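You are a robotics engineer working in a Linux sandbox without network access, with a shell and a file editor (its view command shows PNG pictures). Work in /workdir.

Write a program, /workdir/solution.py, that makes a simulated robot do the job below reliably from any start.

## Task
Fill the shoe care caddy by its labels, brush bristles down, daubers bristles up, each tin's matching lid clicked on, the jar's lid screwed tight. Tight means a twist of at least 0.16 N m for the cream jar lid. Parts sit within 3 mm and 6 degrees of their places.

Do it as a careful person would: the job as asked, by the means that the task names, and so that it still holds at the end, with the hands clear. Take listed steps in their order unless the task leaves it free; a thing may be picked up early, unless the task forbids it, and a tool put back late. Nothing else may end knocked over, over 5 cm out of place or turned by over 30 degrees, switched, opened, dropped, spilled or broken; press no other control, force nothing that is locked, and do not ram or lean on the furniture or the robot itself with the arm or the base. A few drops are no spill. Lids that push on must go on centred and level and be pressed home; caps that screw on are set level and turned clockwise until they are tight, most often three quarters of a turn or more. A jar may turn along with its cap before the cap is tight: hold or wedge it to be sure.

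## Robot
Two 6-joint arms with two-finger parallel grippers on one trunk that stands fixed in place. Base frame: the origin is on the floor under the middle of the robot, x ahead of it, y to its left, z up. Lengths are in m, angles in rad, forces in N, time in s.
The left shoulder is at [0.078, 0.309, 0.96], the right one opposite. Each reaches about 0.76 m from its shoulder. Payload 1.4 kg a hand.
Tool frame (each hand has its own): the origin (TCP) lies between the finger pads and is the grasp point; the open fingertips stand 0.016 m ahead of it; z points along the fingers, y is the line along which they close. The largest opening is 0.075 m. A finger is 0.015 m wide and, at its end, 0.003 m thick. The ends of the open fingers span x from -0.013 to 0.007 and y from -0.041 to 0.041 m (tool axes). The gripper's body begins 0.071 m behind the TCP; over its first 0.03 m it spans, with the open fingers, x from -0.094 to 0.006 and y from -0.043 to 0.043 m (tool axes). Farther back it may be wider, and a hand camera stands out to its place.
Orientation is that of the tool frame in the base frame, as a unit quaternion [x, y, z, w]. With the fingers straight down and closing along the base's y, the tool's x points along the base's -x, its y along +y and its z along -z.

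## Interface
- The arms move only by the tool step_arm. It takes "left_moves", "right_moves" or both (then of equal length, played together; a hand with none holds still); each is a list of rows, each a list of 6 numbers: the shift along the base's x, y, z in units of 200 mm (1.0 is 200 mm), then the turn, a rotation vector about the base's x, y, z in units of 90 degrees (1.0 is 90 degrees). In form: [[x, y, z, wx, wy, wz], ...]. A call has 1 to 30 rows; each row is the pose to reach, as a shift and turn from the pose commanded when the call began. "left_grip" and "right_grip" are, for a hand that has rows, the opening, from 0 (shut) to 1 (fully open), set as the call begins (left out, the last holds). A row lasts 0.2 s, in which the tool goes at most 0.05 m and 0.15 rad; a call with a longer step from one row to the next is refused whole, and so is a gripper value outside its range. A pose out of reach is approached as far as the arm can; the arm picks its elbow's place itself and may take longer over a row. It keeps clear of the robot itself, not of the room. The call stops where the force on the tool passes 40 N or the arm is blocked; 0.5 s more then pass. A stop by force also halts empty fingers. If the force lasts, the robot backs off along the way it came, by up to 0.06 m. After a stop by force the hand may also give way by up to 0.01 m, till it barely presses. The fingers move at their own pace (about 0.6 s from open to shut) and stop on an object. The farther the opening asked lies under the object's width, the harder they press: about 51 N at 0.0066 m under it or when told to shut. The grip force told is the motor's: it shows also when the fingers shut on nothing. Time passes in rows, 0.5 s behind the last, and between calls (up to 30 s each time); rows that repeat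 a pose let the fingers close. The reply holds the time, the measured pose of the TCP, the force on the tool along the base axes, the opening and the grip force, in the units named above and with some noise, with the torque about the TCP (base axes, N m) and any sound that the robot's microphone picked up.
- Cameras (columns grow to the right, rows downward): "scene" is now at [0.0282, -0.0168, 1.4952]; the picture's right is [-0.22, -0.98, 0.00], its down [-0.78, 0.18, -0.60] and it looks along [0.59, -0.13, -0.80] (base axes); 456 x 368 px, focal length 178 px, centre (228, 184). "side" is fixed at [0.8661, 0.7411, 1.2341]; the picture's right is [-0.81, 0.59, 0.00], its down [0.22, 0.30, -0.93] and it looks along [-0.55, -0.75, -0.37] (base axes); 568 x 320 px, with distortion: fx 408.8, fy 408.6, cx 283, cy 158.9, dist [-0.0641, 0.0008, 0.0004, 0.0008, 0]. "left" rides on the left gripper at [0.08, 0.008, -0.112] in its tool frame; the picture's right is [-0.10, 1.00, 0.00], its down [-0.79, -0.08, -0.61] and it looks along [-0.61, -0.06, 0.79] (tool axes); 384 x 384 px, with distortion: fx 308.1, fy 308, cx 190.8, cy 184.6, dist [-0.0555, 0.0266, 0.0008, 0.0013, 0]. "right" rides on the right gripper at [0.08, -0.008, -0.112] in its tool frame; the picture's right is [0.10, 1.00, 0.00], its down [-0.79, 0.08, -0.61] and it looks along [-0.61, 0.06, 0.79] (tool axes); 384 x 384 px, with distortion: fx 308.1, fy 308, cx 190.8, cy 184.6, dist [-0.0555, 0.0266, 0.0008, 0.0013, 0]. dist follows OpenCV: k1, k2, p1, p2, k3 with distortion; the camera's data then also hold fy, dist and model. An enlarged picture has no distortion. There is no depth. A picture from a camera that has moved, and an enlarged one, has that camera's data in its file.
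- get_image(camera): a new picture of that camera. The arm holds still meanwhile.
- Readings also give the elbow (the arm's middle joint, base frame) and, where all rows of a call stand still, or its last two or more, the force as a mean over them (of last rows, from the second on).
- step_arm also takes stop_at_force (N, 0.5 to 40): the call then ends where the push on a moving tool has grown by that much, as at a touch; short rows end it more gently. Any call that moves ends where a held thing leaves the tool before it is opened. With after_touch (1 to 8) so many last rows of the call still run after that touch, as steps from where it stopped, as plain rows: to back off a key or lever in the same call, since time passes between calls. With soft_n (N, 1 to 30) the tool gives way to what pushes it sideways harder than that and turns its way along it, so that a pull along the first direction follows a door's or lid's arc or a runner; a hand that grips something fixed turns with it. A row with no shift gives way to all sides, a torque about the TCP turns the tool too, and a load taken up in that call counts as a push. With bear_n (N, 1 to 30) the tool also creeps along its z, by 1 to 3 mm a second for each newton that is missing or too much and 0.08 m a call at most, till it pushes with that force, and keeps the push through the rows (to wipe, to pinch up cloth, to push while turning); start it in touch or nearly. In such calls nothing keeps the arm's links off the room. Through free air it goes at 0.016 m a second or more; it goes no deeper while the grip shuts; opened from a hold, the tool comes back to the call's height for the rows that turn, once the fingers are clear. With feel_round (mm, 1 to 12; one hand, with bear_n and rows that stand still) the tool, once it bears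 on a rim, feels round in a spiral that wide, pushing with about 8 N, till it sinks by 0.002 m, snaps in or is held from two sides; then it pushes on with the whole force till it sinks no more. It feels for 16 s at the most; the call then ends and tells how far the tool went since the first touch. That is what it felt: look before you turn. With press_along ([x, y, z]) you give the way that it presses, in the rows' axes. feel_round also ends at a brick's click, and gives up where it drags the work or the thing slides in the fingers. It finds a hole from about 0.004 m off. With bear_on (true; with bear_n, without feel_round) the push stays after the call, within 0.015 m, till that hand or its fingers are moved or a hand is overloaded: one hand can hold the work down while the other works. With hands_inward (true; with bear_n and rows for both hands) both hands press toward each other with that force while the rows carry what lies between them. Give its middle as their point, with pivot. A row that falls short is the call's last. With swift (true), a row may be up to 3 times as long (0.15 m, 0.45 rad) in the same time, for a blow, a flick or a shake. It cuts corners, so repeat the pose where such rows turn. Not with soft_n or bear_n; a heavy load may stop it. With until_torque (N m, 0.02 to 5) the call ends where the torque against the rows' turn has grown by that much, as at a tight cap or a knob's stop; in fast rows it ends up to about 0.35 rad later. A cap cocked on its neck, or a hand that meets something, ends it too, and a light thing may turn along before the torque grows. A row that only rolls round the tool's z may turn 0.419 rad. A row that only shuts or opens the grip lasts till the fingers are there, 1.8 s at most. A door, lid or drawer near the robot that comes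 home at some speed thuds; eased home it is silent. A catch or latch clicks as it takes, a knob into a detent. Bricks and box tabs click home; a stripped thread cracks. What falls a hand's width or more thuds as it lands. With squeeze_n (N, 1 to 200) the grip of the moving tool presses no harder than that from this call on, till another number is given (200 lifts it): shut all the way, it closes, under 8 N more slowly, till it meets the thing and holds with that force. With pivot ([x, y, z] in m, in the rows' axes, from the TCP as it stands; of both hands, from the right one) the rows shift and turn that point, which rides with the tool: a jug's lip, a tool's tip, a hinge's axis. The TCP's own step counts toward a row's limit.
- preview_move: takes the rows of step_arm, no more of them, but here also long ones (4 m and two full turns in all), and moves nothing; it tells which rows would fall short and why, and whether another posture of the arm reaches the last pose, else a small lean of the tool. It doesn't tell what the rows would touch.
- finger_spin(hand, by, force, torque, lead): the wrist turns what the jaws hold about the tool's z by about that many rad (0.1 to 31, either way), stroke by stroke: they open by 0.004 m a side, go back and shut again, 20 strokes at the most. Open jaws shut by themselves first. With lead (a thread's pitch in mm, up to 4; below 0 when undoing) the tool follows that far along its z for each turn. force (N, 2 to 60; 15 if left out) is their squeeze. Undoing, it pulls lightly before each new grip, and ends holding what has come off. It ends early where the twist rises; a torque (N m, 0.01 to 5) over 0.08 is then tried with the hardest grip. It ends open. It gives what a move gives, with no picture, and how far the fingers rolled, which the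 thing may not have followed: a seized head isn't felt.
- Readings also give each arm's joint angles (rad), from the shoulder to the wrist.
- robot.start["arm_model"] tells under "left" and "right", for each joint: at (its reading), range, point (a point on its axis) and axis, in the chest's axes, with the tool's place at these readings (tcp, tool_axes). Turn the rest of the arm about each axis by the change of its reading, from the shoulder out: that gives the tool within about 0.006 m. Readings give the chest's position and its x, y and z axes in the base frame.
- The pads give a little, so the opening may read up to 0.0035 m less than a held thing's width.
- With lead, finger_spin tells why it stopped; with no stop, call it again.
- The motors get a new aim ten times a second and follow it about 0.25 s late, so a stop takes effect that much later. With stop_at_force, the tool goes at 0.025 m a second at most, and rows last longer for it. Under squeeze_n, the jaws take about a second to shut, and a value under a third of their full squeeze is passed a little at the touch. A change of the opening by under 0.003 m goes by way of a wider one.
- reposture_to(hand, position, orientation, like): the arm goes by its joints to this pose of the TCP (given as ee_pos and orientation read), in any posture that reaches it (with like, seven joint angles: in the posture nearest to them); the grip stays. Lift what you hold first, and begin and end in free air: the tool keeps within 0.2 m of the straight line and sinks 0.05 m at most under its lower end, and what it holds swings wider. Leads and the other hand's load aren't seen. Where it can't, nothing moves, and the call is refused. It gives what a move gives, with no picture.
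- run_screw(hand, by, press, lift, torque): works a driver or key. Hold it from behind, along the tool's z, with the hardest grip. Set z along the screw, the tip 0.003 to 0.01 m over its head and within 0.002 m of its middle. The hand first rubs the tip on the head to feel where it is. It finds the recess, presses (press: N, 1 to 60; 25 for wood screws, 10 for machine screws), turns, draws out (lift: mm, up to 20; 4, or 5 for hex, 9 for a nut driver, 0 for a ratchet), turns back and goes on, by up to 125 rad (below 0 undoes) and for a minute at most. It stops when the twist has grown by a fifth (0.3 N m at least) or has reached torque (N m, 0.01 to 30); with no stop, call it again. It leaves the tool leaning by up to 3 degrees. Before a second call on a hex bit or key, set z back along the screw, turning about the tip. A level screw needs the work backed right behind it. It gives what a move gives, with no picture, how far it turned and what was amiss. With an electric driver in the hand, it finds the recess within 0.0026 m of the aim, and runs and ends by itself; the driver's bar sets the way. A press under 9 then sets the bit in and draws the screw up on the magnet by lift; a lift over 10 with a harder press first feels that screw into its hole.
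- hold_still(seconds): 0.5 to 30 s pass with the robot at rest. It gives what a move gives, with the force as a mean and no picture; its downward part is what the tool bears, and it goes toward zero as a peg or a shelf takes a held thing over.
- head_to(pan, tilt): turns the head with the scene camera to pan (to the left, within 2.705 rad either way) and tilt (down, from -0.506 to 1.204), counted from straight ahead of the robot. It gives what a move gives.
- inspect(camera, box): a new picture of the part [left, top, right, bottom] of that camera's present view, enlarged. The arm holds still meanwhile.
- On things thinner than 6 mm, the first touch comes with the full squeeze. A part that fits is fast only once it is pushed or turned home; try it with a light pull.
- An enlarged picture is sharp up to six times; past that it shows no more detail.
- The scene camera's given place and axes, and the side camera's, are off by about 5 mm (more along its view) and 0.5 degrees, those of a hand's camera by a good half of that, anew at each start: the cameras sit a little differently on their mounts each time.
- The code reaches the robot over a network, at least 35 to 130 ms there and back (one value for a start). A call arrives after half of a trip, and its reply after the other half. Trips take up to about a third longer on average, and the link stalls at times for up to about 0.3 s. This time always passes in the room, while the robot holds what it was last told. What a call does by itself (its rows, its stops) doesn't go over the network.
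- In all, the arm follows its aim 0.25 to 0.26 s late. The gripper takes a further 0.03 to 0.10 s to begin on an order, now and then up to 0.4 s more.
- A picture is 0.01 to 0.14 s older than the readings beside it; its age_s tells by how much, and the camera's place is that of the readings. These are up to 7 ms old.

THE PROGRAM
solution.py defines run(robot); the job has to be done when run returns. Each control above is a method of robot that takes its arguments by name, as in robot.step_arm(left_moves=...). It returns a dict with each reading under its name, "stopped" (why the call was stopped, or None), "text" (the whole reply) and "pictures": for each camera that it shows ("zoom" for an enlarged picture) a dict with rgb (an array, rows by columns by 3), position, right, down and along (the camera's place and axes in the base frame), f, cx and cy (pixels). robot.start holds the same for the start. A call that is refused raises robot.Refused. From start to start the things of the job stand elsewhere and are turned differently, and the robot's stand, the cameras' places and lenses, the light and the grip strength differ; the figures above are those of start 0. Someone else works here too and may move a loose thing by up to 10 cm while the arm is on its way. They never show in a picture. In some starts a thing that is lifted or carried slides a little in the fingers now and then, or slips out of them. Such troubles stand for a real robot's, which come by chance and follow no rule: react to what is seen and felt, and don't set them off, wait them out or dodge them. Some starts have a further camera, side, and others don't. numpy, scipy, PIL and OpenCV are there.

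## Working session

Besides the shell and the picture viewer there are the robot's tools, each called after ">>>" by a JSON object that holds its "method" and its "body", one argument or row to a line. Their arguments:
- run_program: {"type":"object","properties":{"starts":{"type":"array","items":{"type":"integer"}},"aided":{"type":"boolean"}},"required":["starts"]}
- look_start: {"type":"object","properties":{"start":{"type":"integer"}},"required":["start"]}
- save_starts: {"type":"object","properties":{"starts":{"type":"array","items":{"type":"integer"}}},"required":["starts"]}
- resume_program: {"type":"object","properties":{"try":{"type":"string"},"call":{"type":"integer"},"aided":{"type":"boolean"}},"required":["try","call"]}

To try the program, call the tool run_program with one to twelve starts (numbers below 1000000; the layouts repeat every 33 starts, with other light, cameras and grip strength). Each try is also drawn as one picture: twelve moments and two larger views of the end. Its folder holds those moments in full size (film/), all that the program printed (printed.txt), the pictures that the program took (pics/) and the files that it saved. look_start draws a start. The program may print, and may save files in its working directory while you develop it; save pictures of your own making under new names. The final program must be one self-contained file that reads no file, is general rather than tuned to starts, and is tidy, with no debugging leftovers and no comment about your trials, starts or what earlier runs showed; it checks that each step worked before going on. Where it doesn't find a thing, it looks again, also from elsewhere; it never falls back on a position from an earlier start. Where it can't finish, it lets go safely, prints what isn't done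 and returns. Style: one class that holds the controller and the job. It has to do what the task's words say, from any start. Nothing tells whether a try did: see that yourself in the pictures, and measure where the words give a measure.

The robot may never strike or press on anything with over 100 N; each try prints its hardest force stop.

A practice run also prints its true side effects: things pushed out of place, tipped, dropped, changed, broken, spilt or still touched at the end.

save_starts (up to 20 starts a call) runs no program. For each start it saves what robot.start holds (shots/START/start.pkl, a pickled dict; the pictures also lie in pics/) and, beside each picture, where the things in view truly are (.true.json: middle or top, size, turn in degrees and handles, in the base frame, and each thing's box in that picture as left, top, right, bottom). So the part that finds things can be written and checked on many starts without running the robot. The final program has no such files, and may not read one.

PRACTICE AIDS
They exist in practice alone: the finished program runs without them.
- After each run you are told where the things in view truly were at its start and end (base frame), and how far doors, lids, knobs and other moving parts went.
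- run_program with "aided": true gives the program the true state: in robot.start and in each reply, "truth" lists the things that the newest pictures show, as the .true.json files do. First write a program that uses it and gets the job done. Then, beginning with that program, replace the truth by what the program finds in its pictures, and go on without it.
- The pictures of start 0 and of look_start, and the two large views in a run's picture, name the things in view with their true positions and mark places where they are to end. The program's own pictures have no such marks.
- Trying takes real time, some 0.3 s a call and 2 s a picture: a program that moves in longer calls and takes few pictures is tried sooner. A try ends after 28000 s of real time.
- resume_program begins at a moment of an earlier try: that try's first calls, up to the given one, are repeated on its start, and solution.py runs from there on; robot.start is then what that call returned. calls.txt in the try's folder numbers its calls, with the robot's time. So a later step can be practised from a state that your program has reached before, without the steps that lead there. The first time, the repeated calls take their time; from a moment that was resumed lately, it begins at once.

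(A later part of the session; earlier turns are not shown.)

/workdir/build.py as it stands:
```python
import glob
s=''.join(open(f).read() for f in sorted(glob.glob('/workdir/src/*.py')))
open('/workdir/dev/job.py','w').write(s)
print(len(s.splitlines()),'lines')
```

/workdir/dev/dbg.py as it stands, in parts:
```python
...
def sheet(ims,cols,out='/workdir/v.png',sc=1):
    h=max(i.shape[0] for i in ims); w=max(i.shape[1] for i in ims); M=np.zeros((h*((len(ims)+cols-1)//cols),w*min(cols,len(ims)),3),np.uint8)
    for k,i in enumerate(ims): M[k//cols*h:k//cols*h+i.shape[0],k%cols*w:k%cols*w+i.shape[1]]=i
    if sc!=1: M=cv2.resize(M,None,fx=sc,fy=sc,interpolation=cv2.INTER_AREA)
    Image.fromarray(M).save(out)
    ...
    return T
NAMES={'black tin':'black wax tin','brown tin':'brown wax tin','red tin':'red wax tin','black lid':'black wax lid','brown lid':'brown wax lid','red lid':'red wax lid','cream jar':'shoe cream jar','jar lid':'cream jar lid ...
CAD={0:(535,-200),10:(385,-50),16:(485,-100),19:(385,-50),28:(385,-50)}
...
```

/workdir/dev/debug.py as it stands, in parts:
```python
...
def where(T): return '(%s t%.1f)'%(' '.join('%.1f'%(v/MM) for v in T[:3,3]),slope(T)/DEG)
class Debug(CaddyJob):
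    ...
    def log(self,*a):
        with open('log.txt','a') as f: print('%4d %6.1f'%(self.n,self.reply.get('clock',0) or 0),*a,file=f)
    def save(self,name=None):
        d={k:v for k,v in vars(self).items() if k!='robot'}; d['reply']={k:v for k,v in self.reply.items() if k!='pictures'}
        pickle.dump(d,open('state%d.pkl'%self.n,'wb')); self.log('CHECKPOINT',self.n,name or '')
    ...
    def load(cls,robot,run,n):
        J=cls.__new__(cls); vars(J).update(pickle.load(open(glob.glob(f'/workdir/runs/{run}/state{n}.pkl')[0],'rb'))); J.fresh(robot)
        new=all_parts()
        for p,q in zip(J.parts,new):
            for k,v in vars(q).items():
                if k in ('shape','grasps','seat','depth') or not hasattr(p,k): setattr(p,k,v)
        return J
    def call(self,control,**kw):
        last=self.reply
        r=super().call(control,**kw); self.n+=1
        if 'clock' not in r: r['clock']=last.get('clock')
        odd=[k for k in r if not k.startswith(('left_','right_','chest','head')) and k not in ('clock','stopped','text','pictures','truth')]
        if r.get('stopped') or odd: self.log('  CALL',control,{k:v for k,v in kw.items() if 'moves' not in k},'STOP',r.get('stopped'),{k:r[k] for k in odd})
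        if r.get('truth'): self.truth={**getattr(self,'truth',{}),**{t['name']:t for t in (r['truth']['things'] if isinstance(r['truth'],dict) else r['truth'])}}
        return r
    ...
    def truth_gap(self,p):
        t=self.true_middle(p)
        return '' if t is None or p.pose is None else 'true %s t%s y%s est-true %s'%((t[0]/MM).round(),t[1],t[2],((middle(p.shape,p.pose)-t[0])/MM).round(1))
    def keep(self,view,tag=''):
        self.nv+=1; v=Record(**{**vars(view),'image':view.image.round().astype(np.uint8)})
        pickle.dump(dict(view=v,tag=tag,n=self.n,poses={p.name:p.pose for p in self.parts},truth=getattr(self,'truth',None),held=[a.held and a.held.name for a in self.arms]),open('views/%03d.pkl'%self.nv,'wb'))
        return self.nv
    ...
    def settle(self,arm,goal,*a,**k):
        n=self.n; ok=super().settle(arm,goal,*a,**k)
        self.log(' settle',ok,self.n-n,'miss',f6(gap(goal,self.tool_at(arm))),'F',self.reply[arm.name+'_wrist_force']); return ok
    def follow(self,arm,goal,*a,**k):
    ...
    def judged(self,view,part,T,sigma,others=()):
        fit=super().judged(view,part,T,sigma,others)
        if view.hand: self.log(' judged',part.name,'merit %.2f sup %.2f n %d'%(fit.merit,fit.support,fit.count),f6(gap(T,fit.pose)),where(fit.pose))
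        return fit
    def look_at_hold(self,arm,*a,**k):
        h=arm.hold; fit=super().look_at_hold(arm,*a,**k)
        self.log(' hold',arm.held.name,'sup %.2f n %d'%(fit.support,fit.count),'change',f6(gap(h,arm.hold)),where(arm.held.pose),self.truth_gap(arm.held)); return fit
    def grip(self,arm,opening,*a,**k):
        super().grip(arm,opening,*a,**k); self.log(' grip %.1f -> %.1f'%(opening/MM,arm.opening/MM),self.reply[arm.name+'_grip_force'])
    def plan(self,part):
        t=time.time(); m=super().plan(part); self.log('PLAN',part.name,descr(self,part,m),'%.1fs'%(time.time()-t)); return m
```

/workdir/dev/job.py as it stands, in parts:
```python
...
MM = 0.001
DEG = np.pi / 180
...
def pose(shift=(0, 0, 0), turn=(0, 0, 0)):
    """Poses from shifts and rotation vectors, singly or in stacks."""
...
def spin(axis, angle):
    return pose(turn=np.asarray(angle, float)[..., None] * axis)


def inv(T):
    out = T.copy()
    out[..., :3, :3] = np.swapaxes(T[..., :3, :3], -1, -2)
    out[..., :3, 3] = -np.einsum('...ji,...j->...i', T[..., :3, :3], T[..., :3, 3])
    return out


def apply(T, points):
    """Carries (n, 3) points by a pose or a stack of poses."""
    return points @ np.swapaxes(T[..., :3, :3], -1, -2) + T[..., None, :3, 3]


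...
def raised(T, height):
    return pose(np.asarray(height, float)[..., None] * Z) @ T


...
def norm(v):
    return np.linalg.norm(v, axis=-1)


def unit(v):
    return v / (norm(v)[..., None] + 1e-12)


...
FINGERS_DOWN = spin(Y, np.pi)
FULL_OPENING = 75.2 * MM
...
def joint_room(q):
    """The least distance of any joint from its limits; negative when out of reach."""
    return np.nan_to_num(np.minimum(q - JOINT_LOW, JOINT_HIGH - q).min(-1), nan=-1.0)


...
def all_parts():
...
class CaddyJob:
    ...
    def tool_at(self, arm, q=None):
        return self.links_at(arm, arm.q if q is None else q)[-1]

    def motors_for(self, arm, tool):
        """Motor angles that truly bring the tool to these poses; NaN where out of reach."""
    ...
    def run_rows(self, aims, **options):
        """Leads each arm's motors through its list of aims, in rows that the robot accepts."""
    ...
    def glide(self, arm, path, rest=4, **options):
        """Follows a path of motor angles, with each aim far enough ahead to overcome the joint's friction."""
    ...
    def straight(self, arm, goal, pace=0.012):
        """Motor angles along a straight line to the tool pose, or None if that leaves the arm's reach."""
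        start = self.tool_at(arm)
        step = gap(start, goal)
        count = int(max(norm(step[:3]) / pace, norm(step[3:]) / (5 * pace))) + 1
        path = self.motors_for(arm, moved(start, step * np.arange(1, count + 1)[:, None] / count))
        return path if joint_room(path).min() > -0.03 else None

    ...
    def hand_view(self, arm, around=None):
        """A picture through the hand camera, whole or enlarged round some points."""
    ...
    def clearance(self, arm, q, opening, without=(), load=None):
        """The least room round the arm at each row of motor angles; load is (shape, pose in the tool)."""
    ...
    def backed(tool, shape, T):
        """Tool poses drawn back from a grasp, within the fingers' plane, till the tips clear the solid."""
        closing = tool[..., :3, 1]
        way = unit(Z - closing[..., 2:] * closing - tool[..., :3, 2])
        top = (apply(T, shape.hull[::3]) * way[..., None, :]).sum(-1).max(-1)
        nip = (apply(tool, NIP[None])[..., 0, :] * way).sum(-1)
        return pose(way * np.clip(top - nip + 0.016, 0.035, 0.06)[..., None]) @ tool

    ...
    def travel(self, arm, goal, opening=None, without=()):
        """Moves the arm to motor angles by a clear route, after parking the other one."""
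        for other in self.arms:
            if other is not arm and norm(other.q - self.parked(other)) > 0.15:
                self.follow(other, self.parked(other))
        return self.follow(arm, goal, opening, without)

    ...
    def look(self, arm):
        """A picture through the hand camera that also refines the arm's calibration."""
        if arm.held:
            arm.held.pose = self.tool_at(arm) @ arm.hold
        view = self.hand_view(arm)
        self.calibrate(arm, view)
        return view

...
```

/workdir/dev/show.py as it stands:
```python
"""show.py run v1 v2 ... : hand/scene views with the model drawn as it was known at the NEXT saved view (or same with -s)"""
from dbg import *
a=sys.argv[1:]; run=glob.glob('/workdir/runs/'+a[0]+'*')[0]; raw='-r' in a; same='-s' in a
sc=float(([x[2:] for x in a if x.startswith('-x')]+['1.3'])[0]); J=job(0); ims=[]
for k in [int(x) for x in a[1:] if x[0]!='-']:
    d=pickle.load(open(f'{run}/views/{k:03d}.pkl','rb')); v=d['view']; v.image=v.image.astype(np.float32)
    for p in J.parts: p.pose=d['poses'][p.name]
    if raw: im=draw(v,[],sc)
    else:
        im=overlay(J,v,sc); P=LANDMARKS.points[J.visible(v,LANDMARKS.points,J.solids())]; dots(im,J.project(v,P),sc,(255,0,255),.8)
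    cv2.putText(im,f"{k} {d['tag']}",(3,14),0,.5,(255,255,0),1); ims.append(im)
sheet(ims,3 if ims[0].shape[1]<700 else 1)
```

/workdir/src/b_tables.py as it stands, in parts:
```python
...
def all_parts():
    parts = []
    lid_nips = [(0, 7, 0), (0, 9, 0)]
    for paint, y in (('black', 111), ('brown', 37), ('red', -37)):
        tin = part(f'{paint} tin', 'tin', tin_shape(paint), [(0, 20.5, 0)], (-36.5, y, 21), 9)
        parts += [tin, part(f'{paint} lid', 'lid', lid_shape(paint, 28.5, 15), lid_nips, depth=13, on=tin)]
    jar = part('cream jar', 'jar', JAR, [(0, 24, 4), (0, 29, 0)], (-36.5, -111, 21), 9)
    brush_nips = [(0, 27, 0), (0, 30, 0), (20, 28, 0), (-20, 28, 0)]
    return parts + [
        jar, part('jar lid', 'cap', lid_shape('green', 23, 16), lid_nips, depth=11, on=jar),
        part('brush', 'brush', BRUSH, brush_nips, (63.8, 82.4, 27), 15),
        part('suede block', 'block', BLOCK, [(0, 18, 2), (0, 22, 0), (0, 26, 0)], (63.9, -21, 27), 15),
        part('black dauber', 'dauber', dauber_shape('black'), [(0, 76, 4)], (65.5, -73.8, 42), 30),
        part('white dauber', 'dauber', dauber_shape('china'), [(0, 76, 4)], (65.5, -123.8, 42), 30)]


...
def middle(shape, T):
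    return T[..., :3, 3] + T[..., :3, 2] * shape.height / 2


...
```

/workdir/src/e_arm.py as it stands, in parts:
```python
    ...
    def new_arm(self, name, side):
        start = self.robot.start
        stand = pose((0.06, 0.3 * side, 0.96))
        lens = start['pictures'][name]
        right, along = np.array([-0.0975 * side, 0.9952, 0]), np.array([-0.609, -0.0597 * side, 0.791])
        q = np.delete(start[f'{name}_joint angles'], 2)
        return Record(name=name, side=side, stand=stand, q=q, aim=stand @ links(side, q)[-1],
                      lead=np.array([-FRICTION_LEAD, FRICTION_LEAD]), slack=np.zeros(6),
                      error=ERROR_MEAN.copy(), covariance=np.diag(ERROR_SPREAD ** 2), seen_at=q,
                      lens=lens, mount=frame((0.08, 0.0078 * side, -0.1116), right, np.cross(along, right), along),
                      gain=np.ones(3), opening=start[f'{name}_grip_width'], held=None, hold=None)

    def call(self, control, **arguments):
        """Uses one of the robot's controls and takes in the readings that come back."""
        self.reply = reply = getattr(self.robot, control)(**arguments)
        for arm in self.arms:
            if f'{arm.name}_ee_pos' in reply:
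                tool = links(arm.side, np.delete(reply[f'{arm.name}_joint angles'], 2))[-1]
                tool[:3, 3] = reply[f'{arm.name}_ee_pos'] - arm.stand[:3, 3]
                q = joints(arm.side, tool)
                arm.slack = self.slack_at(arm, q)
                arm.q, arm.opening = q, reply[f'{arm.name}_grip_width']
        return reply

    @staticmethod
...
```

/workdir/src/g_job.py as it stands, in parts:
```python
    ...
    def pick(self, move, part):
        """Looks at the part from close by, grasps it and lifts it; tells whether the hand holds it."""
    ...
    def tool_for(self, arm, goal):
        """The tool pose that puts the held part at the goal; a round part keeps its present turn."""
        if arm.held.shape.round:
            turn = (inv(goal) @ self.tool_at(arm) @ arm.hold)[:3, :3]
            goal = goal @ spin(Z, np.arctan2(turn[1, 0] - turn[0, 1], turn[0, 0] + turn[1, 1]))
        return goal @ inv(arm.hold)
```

View /workdir/v.png

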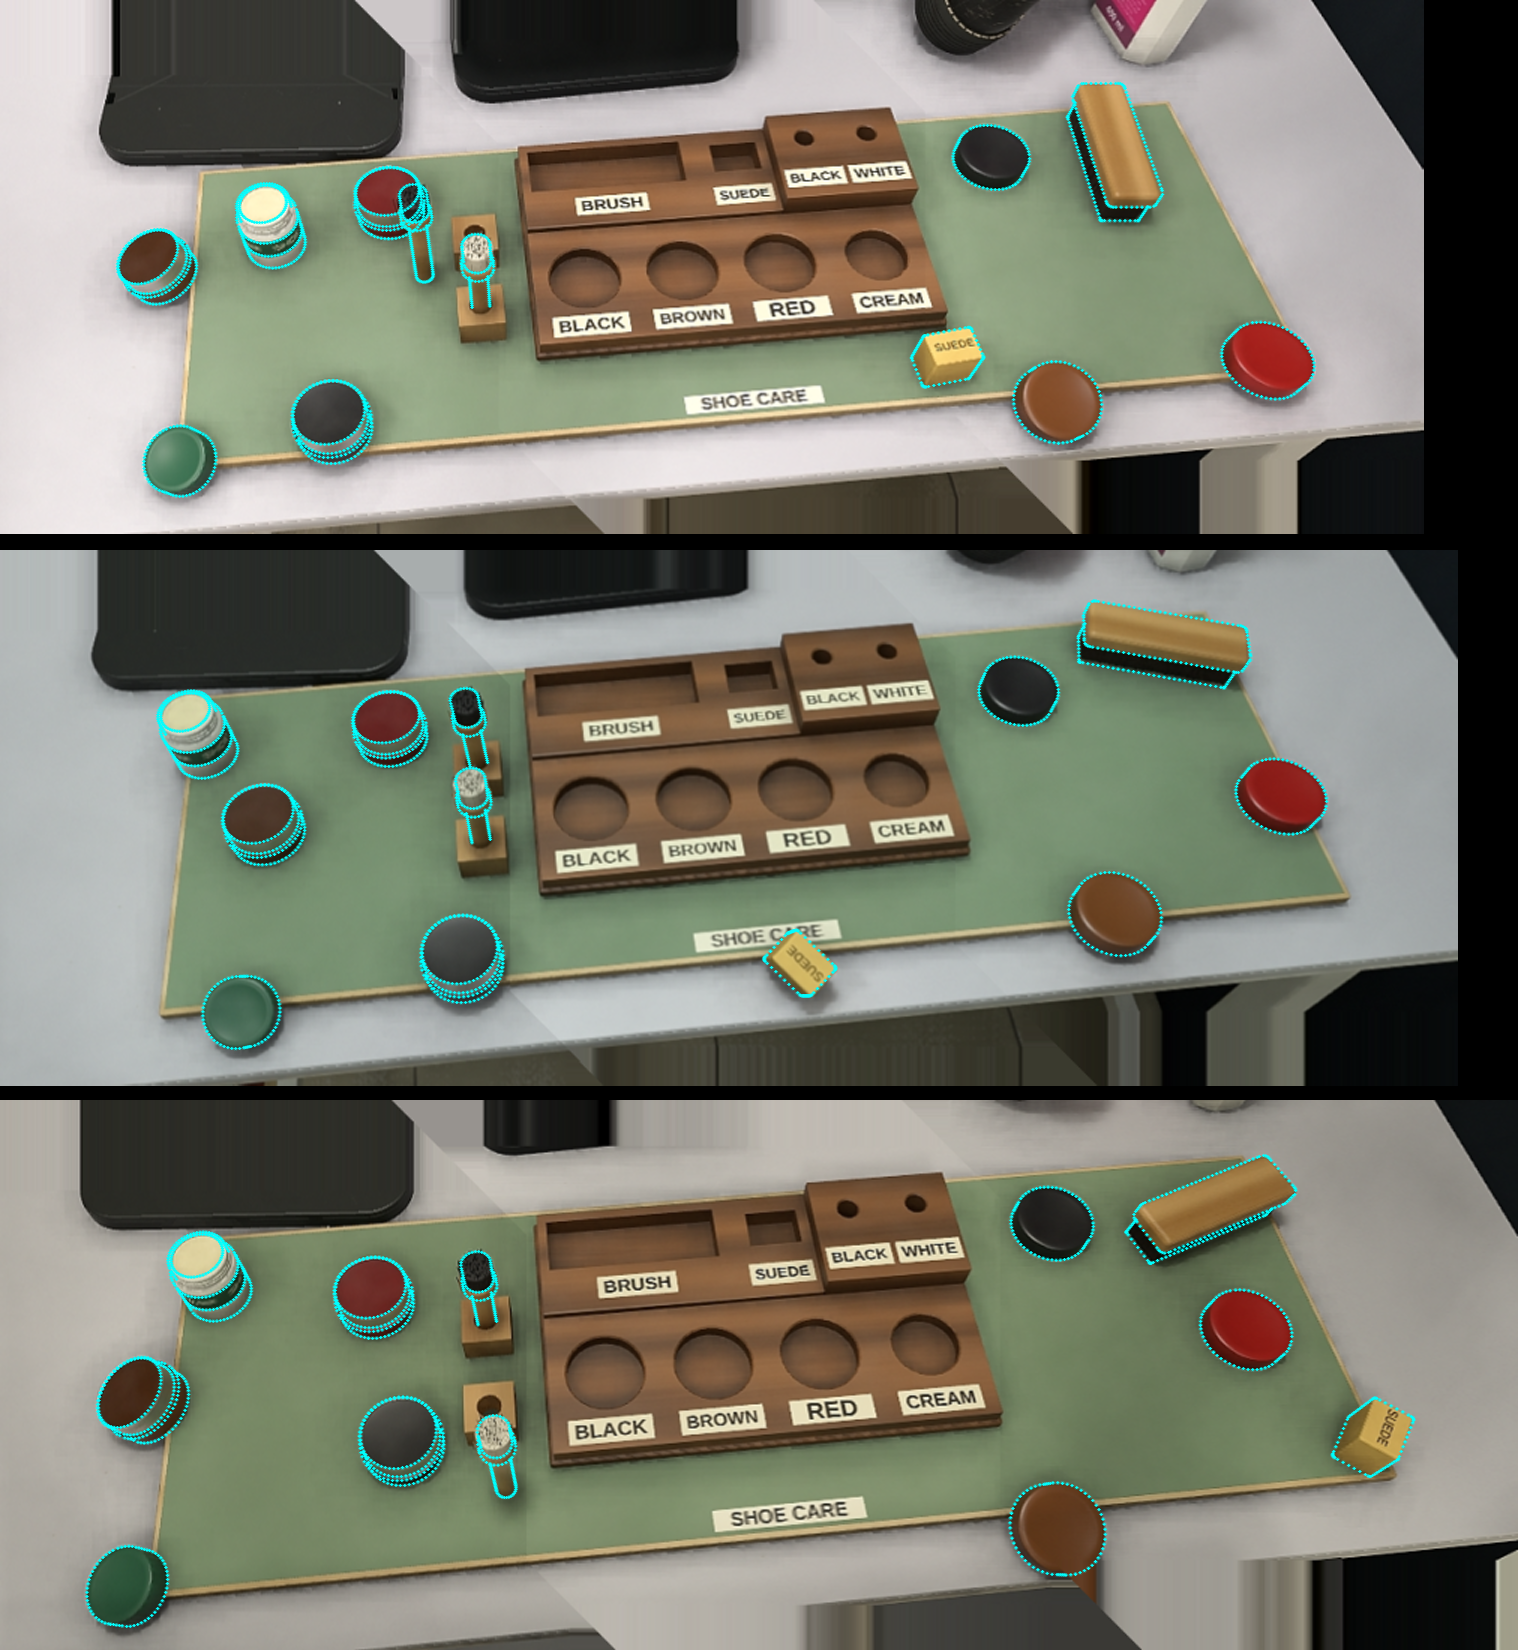

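```bash
cd /workdir; sed -i "s/odd=\[k for k in r if not k.startswith(('left_','right_','chest','head')) and k not in ('clock','stopped','text','pictures','truth')\]/odd=[k for k in r if not k.startswith(('left_','right_','chest','head')) and k not in ('clock','stopped','text','pictures','truth','taken') and 'joints allow' not in k and 'of its own' not in k]/" dev/debug.py; python dev/show.py 011 1 4 6 8 9 11 -x1.35
```

```text
(no output)
```

View /workdir/v.png

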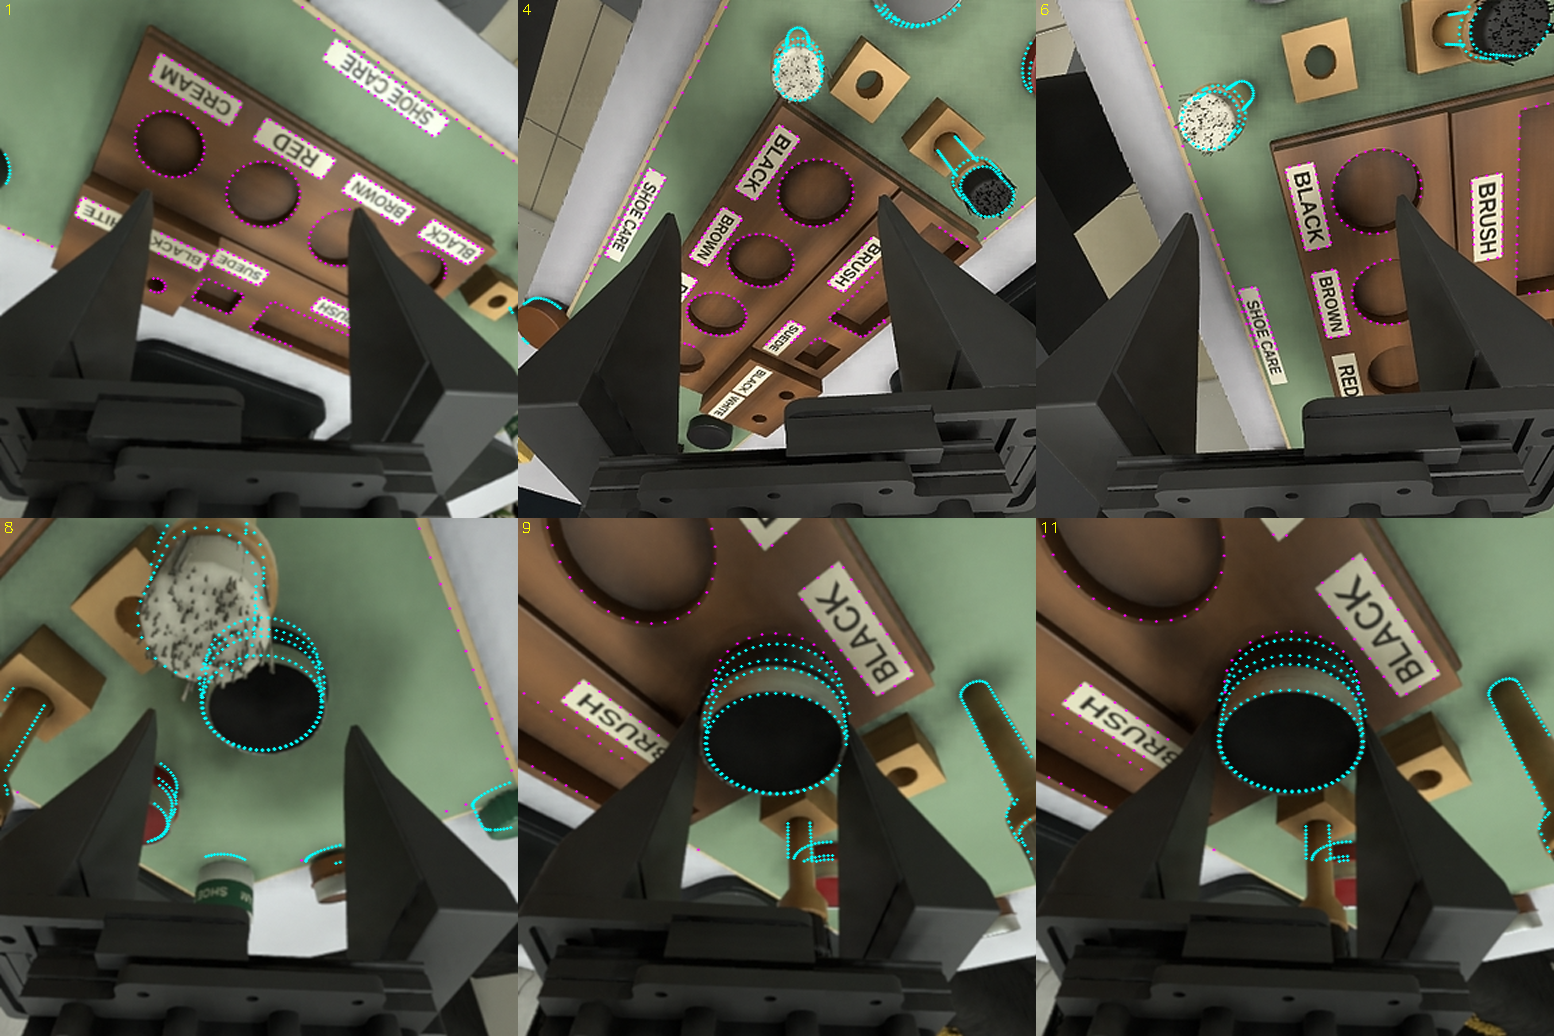

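```bash
cd /workdir; cat > solution.py <<'E'
import sys; sys.path.insert(0,'/workdir/dev')
from debug import *
def run(robot):
    J=Debug.load(robot,'011_start3',47)
    arm=J.arms[1]; p=arm.held
    T0=J.tool_at(arm)
    def st(tag): J.log(tag,where(J.tool_at(arm)@arm.hold),'F',J.reply['right_wrist_force'],J.reply['right_moment'],'w %.1f'%(arm.opening/MM))
    st('start')
    for d in (8,16,24,30):
        J.glide(arm,J.straight(arm,raised(T0,-d*MM),.002)); st('down %d'%d)
    J.look_at_hold(arm,(1,.5,1,1,1.5,1))
    T1=J.tool_at(arm)
    J.run_rows([(arm,[arm.q]*3)]); st('relaxed')
    J.grip(arm,.066); st('open')
    J.glide(arm,J.straight(arm,raised(J.tool_at(arm),.03),.005)); st('up')
    arm.held=None; p.pose=p.seat
    v=J.look(arm); f=J.judged(v,p,p.pose,(2,2,4,2,2,2)); p.pose=f.pose; J.log(J.truth_gap(p))
    J.save()
    print(J.reply.keys())
E
```

```text
(no output)
```

>>> {"method": "resume_program", "body": {
  "try": "011_start3",
  "call": 47,
  "aided": true
}}

```text
start 3: the program crashed; ended at 103 s after 0 calls; force stops 0; side effects: wax black is still touched; picture: runs/012_start3/film.png
truly, at the start (base frame, m): black wax tin middle [0.316, 0.099, 0.775], turned -11.0 degrees; brown wax tin middle [0.364, 0.274, 0.771], turned 45.0 degrees; red wax tin middle [0.426, 0.119, 0.775], turned 89.0 degrees; shoe cream jar middle [0.448, 0.233, 0.787], turned -59.0 degrees; horsehair brush middle [0.438, -0.499, 0.779], turned -72.0 degrees; suede block middle [0.255, -0.542, 0.778], turned 139.0 degrees; black dauber middle [0.395, 0.04, 0.811], turned -90.0 degrees; white dauber middle [0.282, 0.033, 0.811], turned 179.0 degrees; black wax lid middle [0.445, -0.385, 0.769], turned -90.0 degrees; brown wax lid middle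 [0.219, -0.32, 0.765], turned -163.0 degrees; red wax lid middle [0.345, -0.496, 0.769], turned 35.0 degrees; cream jar lid middle [0.241, 0.271, 0.764], turned -61.0 degrees; shoe care caddy middle [0.385, -0.15, 0.782], turned -90.0 degrees; shoe care work board middle [0.365, -0.15, 0.768], turned -90.0 degrees; loose side post middle [0.661, -0.105, 0.926], turned -112.0 degrees; lower side post middle [0.641, -0.2, 0.832], turned -88.0 degrees
truly, at the end (base frame, m): black wax tin middle [0.348, -0.04, 0.802], turned -15.0 degrees; brown wax tin middle [0.364, 0.274, 0.771], turned 45.0 degrees; red wax tin middle [0.426, 0.119, 0.775], turned 89.0 degrees; shoe cream jar middle [0.448, 0.233, 0.787], turned -59.0 degrees; horsehair brush middle [0.438, -0.499, 0.779], turned -72.0 degrees; suede block middle [0.255, -0.542, 0.778], turned 139.0 degrees; black dauber middle [0.395, 0.04, 0.811], turned -90.0 degrees; white dauber middle [0.282, 0.033, 0.811], turned 179.0 degrees; black wax lid middle [0.445, -0.385, 0.769], turned -90.0 degrees; brown wax lid middle [0.219, -0.32, 0.765], turned -163.0 degrees; red wax lid middle [0.345, -0.496, 0.769], turned 35.0 degrees; cream jar lid middle [0.241, 0.271, 0.764], turned -61.0 degrees; shoe care work board middle [0.365, -0.15, 0.768], turned -90.0 degrees; shoe care caddy middle [0.385, -0.15, 0.782], turned -90.0 degrees; lower side post middle [0.634, 0.042, 0.832], turned -88.0 degrees; lower side post middle [0.641, -0.2, 0.832], turned -88.0 degrees
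truly, parts that move: spray trigger turns from 0 (shut) to 20 (open) degrees: -0 at the start, -0 to -0 on the way, -0 at the end
Traceback (most recent call last):
  File "solution.py", line 8, in run
    st('start')
    ~~^^^^^^^^^
  File "solution.py", line 7, in st
    def st(tag): J.log(tag,where(J.tool_at(arm)@arm.hold),'F',J.reply['right_wrist_force'],J.reply['right_moment'],'w %.1f'%(arm.opening/MM))
                                                              ~~~~~~~^^^^^^^^^^^^^^^^^^^^^
KeyError: 'right_wrist_force'
```

```bash
cd /workdir; ls runs | tail -2; cat runs/012*/log.txt; tail -5 runs/012*/calls.txt
```

```text
011_start3
012_start3
43 99.5 s step_arm
44 101.3 s step_arm
45 101.3 s inspect
46 103.2 s step_arm
47 103.3 s inspectcat: 'runs/012*/log.txt': No such file or directory
```

```bash
cd /workdir; python - <<'E'
import re
s=open('src/e_arm.py').read()
s=s.replace("""                arm.q, arm.opening = q, reply[f'{arm.name}_grip_width']
""","""                arm.q, arm.opening = q, reply[f'{arm.name}_grip_width']
                arm.force, arm.moment = (np.array(reply[f'{arm.name}_{key}']) for key in ('wrist_force', 'moment'))
""")
s=s.replace("gain=np.ones(3), opening=start[f'{name}_grip_width'], held=None, hold=None)","gain=np.ones(3), opening=start[f'{name}_grip_width'], force=np.zeros(3), moment=np.zeros(3),\n                      held=None, hold=None)")
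open('src/e_arm.py','w').write(s)
s=open('dev/debug.py').read()
s=s.replace("self.reply[arm.name+'_wrist_force']","arm.force")
s=s.replace("        new=all_parts()\n","        new=all_parts()\n        for a in J.arms:\n            for k in ('force','moment'):\n                if not hasattr(a,k): setattr(a,k,np.zeros(3))\n")
open('dev/debug.py','w').write(s)
s=open('solution.py').read()
s=s.replace("J.reply['right_wrist_force'],J.reply['right_moment']","arm.force,arm.moment").replace("    print(J.reply.keys())\n","")
open('solution.py','w').write(s)
E
python build.py
```

```text
1232 lines
```

>>> {"method": "resume_program", "body": {
  "try": "011_start3",
  "call": 47,
  "aided": true
}}

```text
start 3: the program ran to its end; ended at 120 s after 9 calls; force stops 0; side effects: none; picture: runs/013_start3/film.png
truly, at the start (base frame, m): black wax tin middle [0.316, 0.099, 0.775], turned -11.0 degrees; brown wax tin middle [0.364, 0.274, 0.771], turned 45.0 degrees; red wax tin middle [0.426, 0.119, 0.775], turned 89.0 degrees; shoe cream jar middle [0.448, 0.233, 0.787], turned -59.0 degrees; horsehair brush middle [0.438, -0.499, 0.779], turned -72.0 degrees; suede block middle [0.255, -0.542, 0.778], turned 139.0 degrees; black dauber middle [0.395, 0.04, 0.811], turned -90.0 degrees; white dauber middle [0.282, 0.033, 0.811], turned 179.0 degrees; black wax lid middle [0.445, -0.385, 0.769], turned -90.0 degrees; brown wax lid middle [0.219, -0.32, 0.765], turned -163.0 degrees; red wax lid middle [0.345, -0.496, 0.769], turned 35.0 degrees; cream jar lid middle [0.241, 0.271, 0.764], turned -61.0 degrees; shoe care caddy middle [0.385, -0.15, 0.782], turned -90.0 degrees; shoe care work board middle [0.365, -0.15, 0.768], turned -90.0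 degrees; loose side post middle [0.661, -0.105, 0.926], turned -112.0 degrees; lower side post middle [0.641, -0.2, 0.832], turned -88.0 degrees
truly, at the end (base frame, m): black wax tin middle [0.349, -0.039, 0.785], turned -14.0 degrees; brown wax tin middle [0.364, 0.274, 0.771], turned 45.0 degrees; red wax tin middle [0.426, 0.119, 0.775], turned 89.0 degrees; shoe cream jar middle [0.448, 0.233, 0.787], turned -59.0 degrees; horsehair brush middle [0.438, -0.499, 0.779], turned -72.0 degrees; suede block middle [0.255, -0.542, 0.778], turned 139.0 degrees; black dauber middle [0.395, 0.04, 0.811], turned -90.0 degrees; white dauber middle [0.282, 0.033, 0.811], turned 179.0 degrees; black wax lid middle [0.445, -0.385, 0.769], turned -90.0 degrees; brown wax lid middle [0.219, -0.32, 0.765], turned -163.0 degrees; red wax lid middle [0.345, -0.496, 0.769], turned 35.0 degrees; cream jar lid middle [0.241, 0.271, 0.764], turned -61.0 degrees; shoe care work board middle [0.365, -0.15, 0.768], turned -90.0 degrees; shoe care caddy middle [0.385, -0.15, 0.782], turned -90.0 degrees; lower side post middle [0.634, 0.042, 0.832], turned -88.0 degrees; loose side post middle [0.661, -0.105, 0.926], turned -112.0 degrees
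```

```bash
cd /workdir; cat runs/013*/log.txt; tail -3 runs/013*/calls.txt
```

```text
  47  103.2 start (-36.6 111.2 25.3 t0.3) F [0. 0. 0.] [0. 0. 0.] w 53.1
  48  105.9 down 8 (-37.0 110.7 18.2 t0.5) F [ 0.5  0.4 -0.7] [-0.02  0.    0.  ] w 53.2
  49  108.5 down 16 (-35.8 111.8 9.6 t0.3) F [-1.5 -1.6 -1. ] [ 0.05 -0.02  0.06] w 53.2
  50  111.1 down 24 (-35.9 112.0 9.0 t0.3) F [-1.6 -0.9  4. ] [-0.09 -0.1   0.  ] w 53.2
  51  114.1 down 30 (-35.5 112.1 8.4 t0.3) F [-1.   1.   7.9] [-0.18 -0.11 -0.05] w 53.2
  52  114.1  cal right v12 sup 0.68 n 90 jump [0.0 0.2 0.9 | -0.0 -0.1 0.0] sd [0.1 0.1 0.1 | 0.1 0.1 0.1]
  52  114.1  hold black tin sup 0.37 n 148 change [-0.4 0.1 0.4 | -0.1 -0.1 0.0] (-35.2 112.7 9.1 t0.2) true [-36. 111.  25.] t1 y-15.0 est-true [ 0.8  1.7 -2.4]
  53  115.5 relaxed (-35.5 112.2 9.5 t0.2) F [-0.3 -0.1  2. ] [-0.05 -0.11  0.01] w 53.2
  54  116.9  grip 66.0 -> 66.1 0.0
  54  116.9 open (-35.7 112.6 9.7 t0.1) F [-0.9 -0.6  1.3] [0.   0.03 0.02] w 66.1
  55  119.8 up (-35.4 112.6 40.9 t0.2) F [-1.4 -1.5 -0.4] [ 0.04 -0.01 -0.01] w 66.2
  56  119.8  cal right v13 sup 0.70 n 102 jump [-0.2 -0.1 -0.2 | 0.0 0.0 0.0] sd [0.1 0.1 0.2 | 0.1 0.1 0.1]
  56  119.8  judged black tin merit 0.73 sup 0.44 n 154 [-0.3 -0.5 -3.2 | -2.3 1.5 0.0] (-36.8 110.5 8.8 t2.7)
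  56  119.8 true [-36. 111.  24.] t0 y-14.0 est-true [-0.4  0.1 -1.8]
  56  119.8 CHECKPOINT 56 
54 116.9 s step_arm
55 119.8 s step_arm
56 119.9 s inspect
```

```bash
cd /workdir; cat dev/t1.py | head -40; python - <<'E'
import pickle
for r in ('008_start4','009_start26'):
    d=pickle.load(open(f'runs/{r}/objs.pkl','rb')); print(type(d),len(d)); 
    x=d[-1] if isinstance(d,list) else d
    print({k:(type(v).__name__) for k,v in x.items()} if isinstance(x,dict) else [type(y) for y in x])
E
```

```text
from dbg import *
a=pickle.load(open('/workdir/runs/008_start4/objs.pkl','rb')); b=pickle.load(open('/workdir/runs/009_start26/objs.pkl','rb'))
J=blank(); ims=[]; out=[]
SH={'brown wax lid':lid_shape('brown',28.5,15),'black wax lid':lid_shape('black',28.5,15),'horsehair brush':BRUSH,'suede block':BLOCK,'brown wax tin':tin_shape('brown'),'shoe cream jar':JAR,'cream jar lid':lid_shape('green',23,16),'black dauber':dauber_shape('black')}
for s,L in((4,a[-7:]),(26,b)):
  for e in L:
    t=things(s)[e['tag']]; sh=SH[e['tag']]; v=J.view_of(e['pic'],campose(e['pic']))
    px=v.image.reshape(-1,3); g=px[(px[:,1]>px[:,0]*1.03)&(px[:,1]>px[:,2]*1.1)&(px[:,1]>90)&(px[:,1]<px[:,0]*1.3)]; v.gain=np.array([137,158,125])/np.median(g,0)
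    T=pose(t['centre'])@spin(Y,-t['tilt']*DEG)@spin(Z,t['yaw']*DEG)@pose([0,0,-sh.height/2])
    t0=time.time(); best=None
    for k in range(4):
        f=J.fit_shape([v],sh,T,[.008,.008,.005,.06,.06,0 if sh.round else .06],fixtures=False)
        if best is None or f.support>best.support: best=f
    f=best;print(e['tag'],'%.2f'%f.support,f.count,f.step[:3]*1000,f.step[3:]/DEG,'%.2fs'%((time.time()-t0)/4),v.gain)
    E=outline(sh,f.pose,v.camera[:3,3]); E=picked(E,J.visible(v,E.points,[(sh,f.pose)],False)); ims.append(draw(v,E.points,1.25)); out.append((e['tag'],v,f.pose))
sheet(ims,4); pickle.dump(out,open('/workdir/dev/t1.pkl','wb'))
<class 'list'> 21
{'h': 'str', 'tag': 'str', 'cam': 'str', 'r': 'dict', 'pic': 'dict'}
<class 'list'> 7
{'h': 'str', 'tag': 'str', 'cam': 'str', 'r': 'dict', 'pic': 'dict'}
```

```bash
cd /workdir; python - <<'E'
import sys; sys.path.insert(0,'dev')
from dbg import *
a=pickle.load(open('/workdir/runs/008_start4/objs.pkl','rb')); b=pickle.load(open('/workdir/runs/009_start26/objs.pkl','rb'))
sheet([e['pic']['rgb'] for e in a[-7:]+b],5,sc=0.85)
E
```

```text
(no output)
```

View /workdir/v.png

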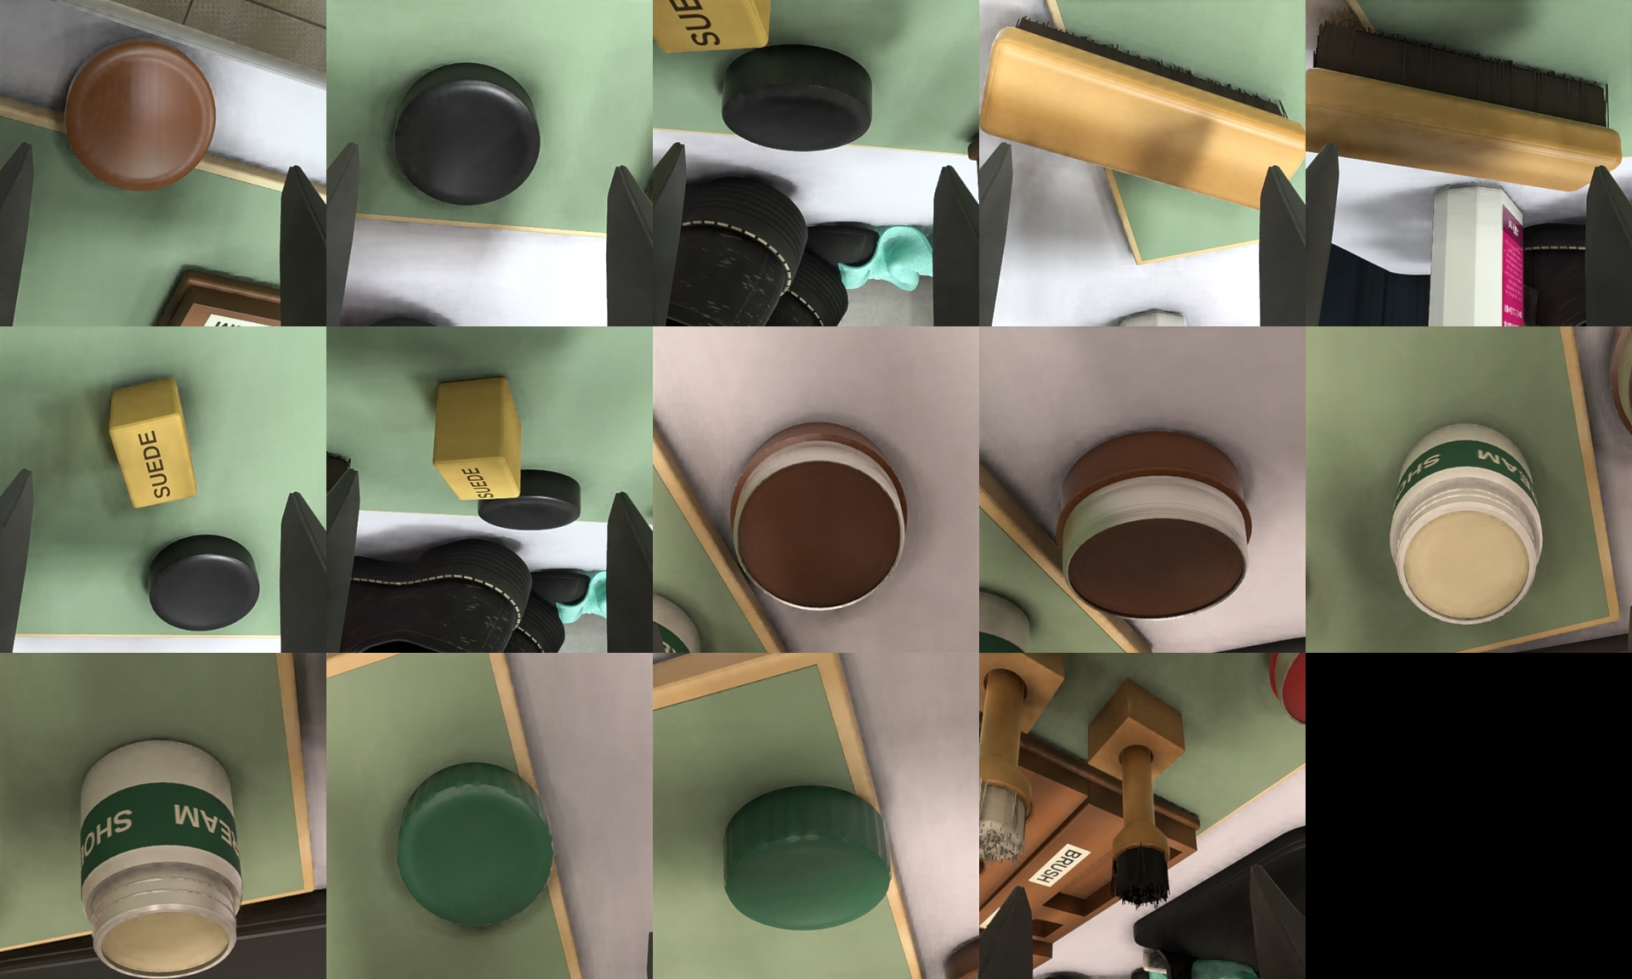

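```bash
cd /workdir; cat >> src/g_job.py <<'E'

    def lower(self, arm, goal, beyond=4 * MM):
        """Lowers the held part to a little beyond the goal; tells how far above it the part has stopped."""
        path = self.straight(arm, self.tool_for(arm, raised(goal, -beyond)), 0.003)
        if path is not None:
            self.glide(arm, path, rest=2)
        return (self.tool_at(arm) @ arm.hold)[2, 3] - goal[2, 3]

    def line_up(self, arm, goal, within):
        """Brings the held part to the goal by sight."""
        for _ in range(3):
            self.settle(arm, self.tool_for(arm, goal), within, 4)
            self.look_at_hold(arm, (1, 0.5, 1, 1, 1.5, 1))
            if norm((arm.held.pose - goal)[:2, 3]) < 1.2 * within:
                break

    def release(self, arm, gape=0.009):
        """Takes the load off the arm, opens the fingers and draws them clear of the part."""
        part = arm.held
        self.run_rows([(arm, [arm.q + arm.lead.mean(0)] * 2)])
        self.grip(arm, arm.opening + gape)
        part.pose, arm.held = self.tool_at(arm) @ arm.hold, None
        path = self.straight(arm, self.backed(self.tool_at(arm), part.shape, part.pose), 0.008)
        self.glide(arm, path, rest=1)

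    def put(self, move, part):
        """Carries the held part over its goal, lines it up and sets it down."""
        arm = move.arm
        depth = part.depth if move.home else 0.025 if part.kind == 'dauber' else 0.0
        if not self.travel(arm, self.motors_for(arm, raised(move.goal, depth + 0.016) @ inv(arm.hold))):
            return False
        self.look_at_hold(arm)
        for _ in range(4):
            self.line_up(arm, raised(move.goal, depth + 0.004), 0.5 * MM if depth else 2 * MM)
            if self.lower(arm, move.goal, 8 * MM) < max(depth / 2, 3 * MM):
                return True
        return False
E
sed -i "s/(-36.5, y, 21), 9)/(-36.5, y, 21), 11)/; s/(-36.5, -111, 21), 9)/(-36.5, -111, 21), 11)/" src/b_tables.py
cat >> dev/debug.py <<'E'
    def lower(self,arm,goal,*a,**k):
        h=super().lower(arm,goal,*a,**k); self.log(' lower stopped %.1f above'%(h/MM),where(self.tool_at(arm)@arm.hold),'F',arm.force,arm.moment); return h
    def photos(self,arm,p,tag):
        c=middle(p.shape,p.pose); stand=(self.base@arm.stand)[:3,3]; head=np.arctan2(c[1]-stand[1],c[0]-stand[0])
        for roll,pitch,d in ((0,-37,.14),(0,0,.12),(80,10,.12),(-80,10,.12),(0,25,.12),(-70,-15,.13)):
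            R=spin(Z,head+roll*DEG)@spin(Y,pitch*DEG)@FINGERS_DOWN
            cam=R@arm.mount; sight=unit(cam[:3,2]-.22*cam[:3,1])
            for dd in (d+.06,d+.09,d+.12):
                tool=pose(c-sight*dd-cam[:3,3])@R; q=self.motors_for(arm,tool)
                if joint_room(q)>.03 and self.clearance(arm,q[None],FULL_OPENING)[0]>.012: break
            else: continue
            if not self.travel(arm,q,FULL_OPENING): continue
            self.call('hold_still',seconds=1.0)
            v=self.look(arm); z=self.hand_view(arm,apply(pose(c),np.array([[a,b,e] for a in(-1,1) for b in(-1,1) for e in(-1,1)])*max(p.shape.half.max(),p.shape.height/2)*.9))
            z.camera=v.camera; self.log('photo',tag,self.keep(z,'photo '+tag))
E
python build.py
cat > solution.py <<'E'
import sys; sys.path.insert(0,'/workdir/dev')
from debug import *
def run(robot):
    J=Debug.load(robot,'013_start3',56)
    P={p.name:p for p in J.parts}; P['black tin'].pose=P['black tin'].seat; P['black tin'].done=True
    for name in ('brush','suede block','red tin','brown tin','cream jar'):
        p=P[name]
        for k in range(3):
            m=J.plan(p); ok=J.pick(m,p); J.log('pick',ok)
            if not ok: return
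            ok=J.put(m,p); J.log('put',ok); J.release(m.arm)
            v=J.look(m.arm); f=J.judged(v,p,p.pose,(2,2,4,2,2,2)); p.pose=f.pose; J.log(J.truth_gap(p))
            if m.home: p.done=True; p.pose=m.goal; break
        J.save(name)
E
```

```text
1269 lines
```

>>> {"method": "resume_program", "body": {
  "try": "013_start3",
  "call": 56,
  "aided": true
}}

```text
start 3: the program ran to its end; ended at 139 s after 8 calls; force stops 0; side effects: none; picture: runs/014_start3/film.png
truly, at the start (base frame, m): black wax tin middle [0.316, 0.099, 0.775], turned -11.0 degrees; brown wax tin middle [0.364, 0.274, 0.771], turned 45.0 degrees; red wax tin middle [0.426, 0.119, 0.775], turned 89.0 degrees; shoe cream jar middle [0.448, 0.233, 0.787], turned -59.0 degrees; horsehair brush middle [0.438, -0.499, 0.779], turned -72.0 degrees; suede block middle [0.255, -0.542, 0.778], turned 139.0 degrees; black dauber middle [0.395, 0.04, 0.811], turned -90.0 degrees; white dauber middle [0.282, 0.033, 0.811], turned 179.0 degrees; black wax lid middle [0.445, -0.385, 0.769], turned -90.0 degrees; brown wax lid middle [0.219, -0.32, 0.765], turned -163.0 degrees; red wax lid middle [0.345, -0.496, 0.769], turned 35.0 degrees; cream jar lid middle [0.241, 0.271, 0.764], turned -61.0 degrees; shoe care caddy middle [0.385, -0.15, 0.782], turned -90.0 degrees; shoe care work board middle [0.365, -0.15, 0.768], turned -90.0 degrees; loose side post middle [0.661, -0.105, 0.926], turned -112.0 degrees; lower side post middle [0.641, -0.2, 0.832], turned -88.0 degrees
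truly, at the end (base frame, m): black wax tin middle [0.349, -0.039, 0.785], turned -14.0 degrees; brown wax tin middle [0.364, 0.274, 0.771], turned 45.0 degrees; red wax tin middle [0.426, 0.119, 0.775], turned 89.0 degrees; shoe cream jar middle [0.448, 0.233, 0.787], turned -59.0 degrees; horsehair brush middle [0.438, -0.499, 0.779], turned -72.0 degrees; suede block middle [0.255, -0.542, 0.778], turned 139.0 degrees; black dauber middle [0.395, 0.04, 0.811], turned -90.0 degrees; white dauber middle [0.282, 0.033, 0.811], turned 179.0 degrees; black wax lid middle [0.445, -0.385, 0.769], turned -90.0 degrees; brown wax lid middle [0.219, -0.32, 0.765], turned -163.0 degrees; red wax lid middle [0.345, -0.496, 0.769], turned 35.0 degrees; cream jar lid middle [0.241, 0.271, 0.764], turned -61.0 degrees; shoe cleaner spray bottle middle [0.596, -0.564, 0.872], turned -174.0 degrees; leather loafer middle [0.649, -0.489, 0.819], turned -50.0 degrees; spray trigger middle [0.622, -0.562, 0.948], turned to -0.0 degrees (shut 0.0, open 20.0); flat shoe middle [0.747, -0.482, 0.782], turned 138.0 degrees
truly, parts that move: spray trigger turns from 0 (shut) to 20 (open) degrees: -0 at the start, -0 to -0 on the way, -0 at the end
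```

```bash
cd /workdir; grep -v follow runs/014*/log.txt | sed 's/ sd \[.*//' | cut -c1-170
```

```text
  56  119.8 PLAN brush rH0.1@0 0.0s
  60  131.0  cal right v14 sup 0.80 n 18 jump [-0.4 2.1 -3.6 | 0.6 0.4 -0.1]
  60  131.0  judged brush merit 1.63 sup 0.68 n 111 [0.2 -1.1 -1.4 | -0.2 -0.1 0.0] (53.2 -350.1 -1.9 t0.2)
  61  132.9  settle True 1 miss [0.9 -0.9 -0.3 | -0.2 -0.1 0.0] F [-2.6  2.3 -1.2]
  64  138.8  settle False 3 miss [3.0 -2.0 3.7 | -0.3 -0.4 0.0] F [ 2.6 -1.8 -0.1]
  64  138.8 pick False
```

```bash
cd /workdir; cat > solution.py <<'E'
import sys; sys.path.insert(0,'/workdir/dev')
from debug import *
def run(robot):
    J=Debug.load(robot,'013_start3',56)
    arm=J.arms[1]; rng=np.random.default_rng(1); L=[]
    def go(aims):
        q0=arm.q.copy(); J.run_rows([(arm,aims)]); L.append(dict(q0=q0,aims=np.array(aims),q=arm.q.copy(),F=arm.force,t=J.reply['clock']))
    for c,pitch in (((.05,-.30,.12),0),((.05,0,.12),-25),((-.13,-.25,.14),10)):
        q=J.motors_for(arm,pose(c)@spin(Y,pitch*DEG)@FINGERS_DOWN); J.travel(arm,q); L.append(None)
        base=arm.q.copy()
        # staircase up and down on all joints at once
        seq=list(np.arange(0,2.61,.2))+list(np.arange(2.4,-2.61,-.2))+list(np.arange(-2.4,.01,.2))
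        for d in seq: go([base+d*DEG*np.array([.5,1,-1,1,1,1])]*3)
        L.append(None)
        for k in range(25):
            step=rng.normal(size=6)*rng.choice([.15,.4,1.])*DEG; goal=arm.q+step+.3*(base-arm.q)
            go([goal+np.sign(goal-arm.q)*FRICTION_LEAD]*4); L[-1]['goal']=goal
            if k%5==0: go([L[-1]['aims'][-1]]*8)
    pickle.dump(L,open('fr.pkl','wb'))
E
```

```text
(no output)
```

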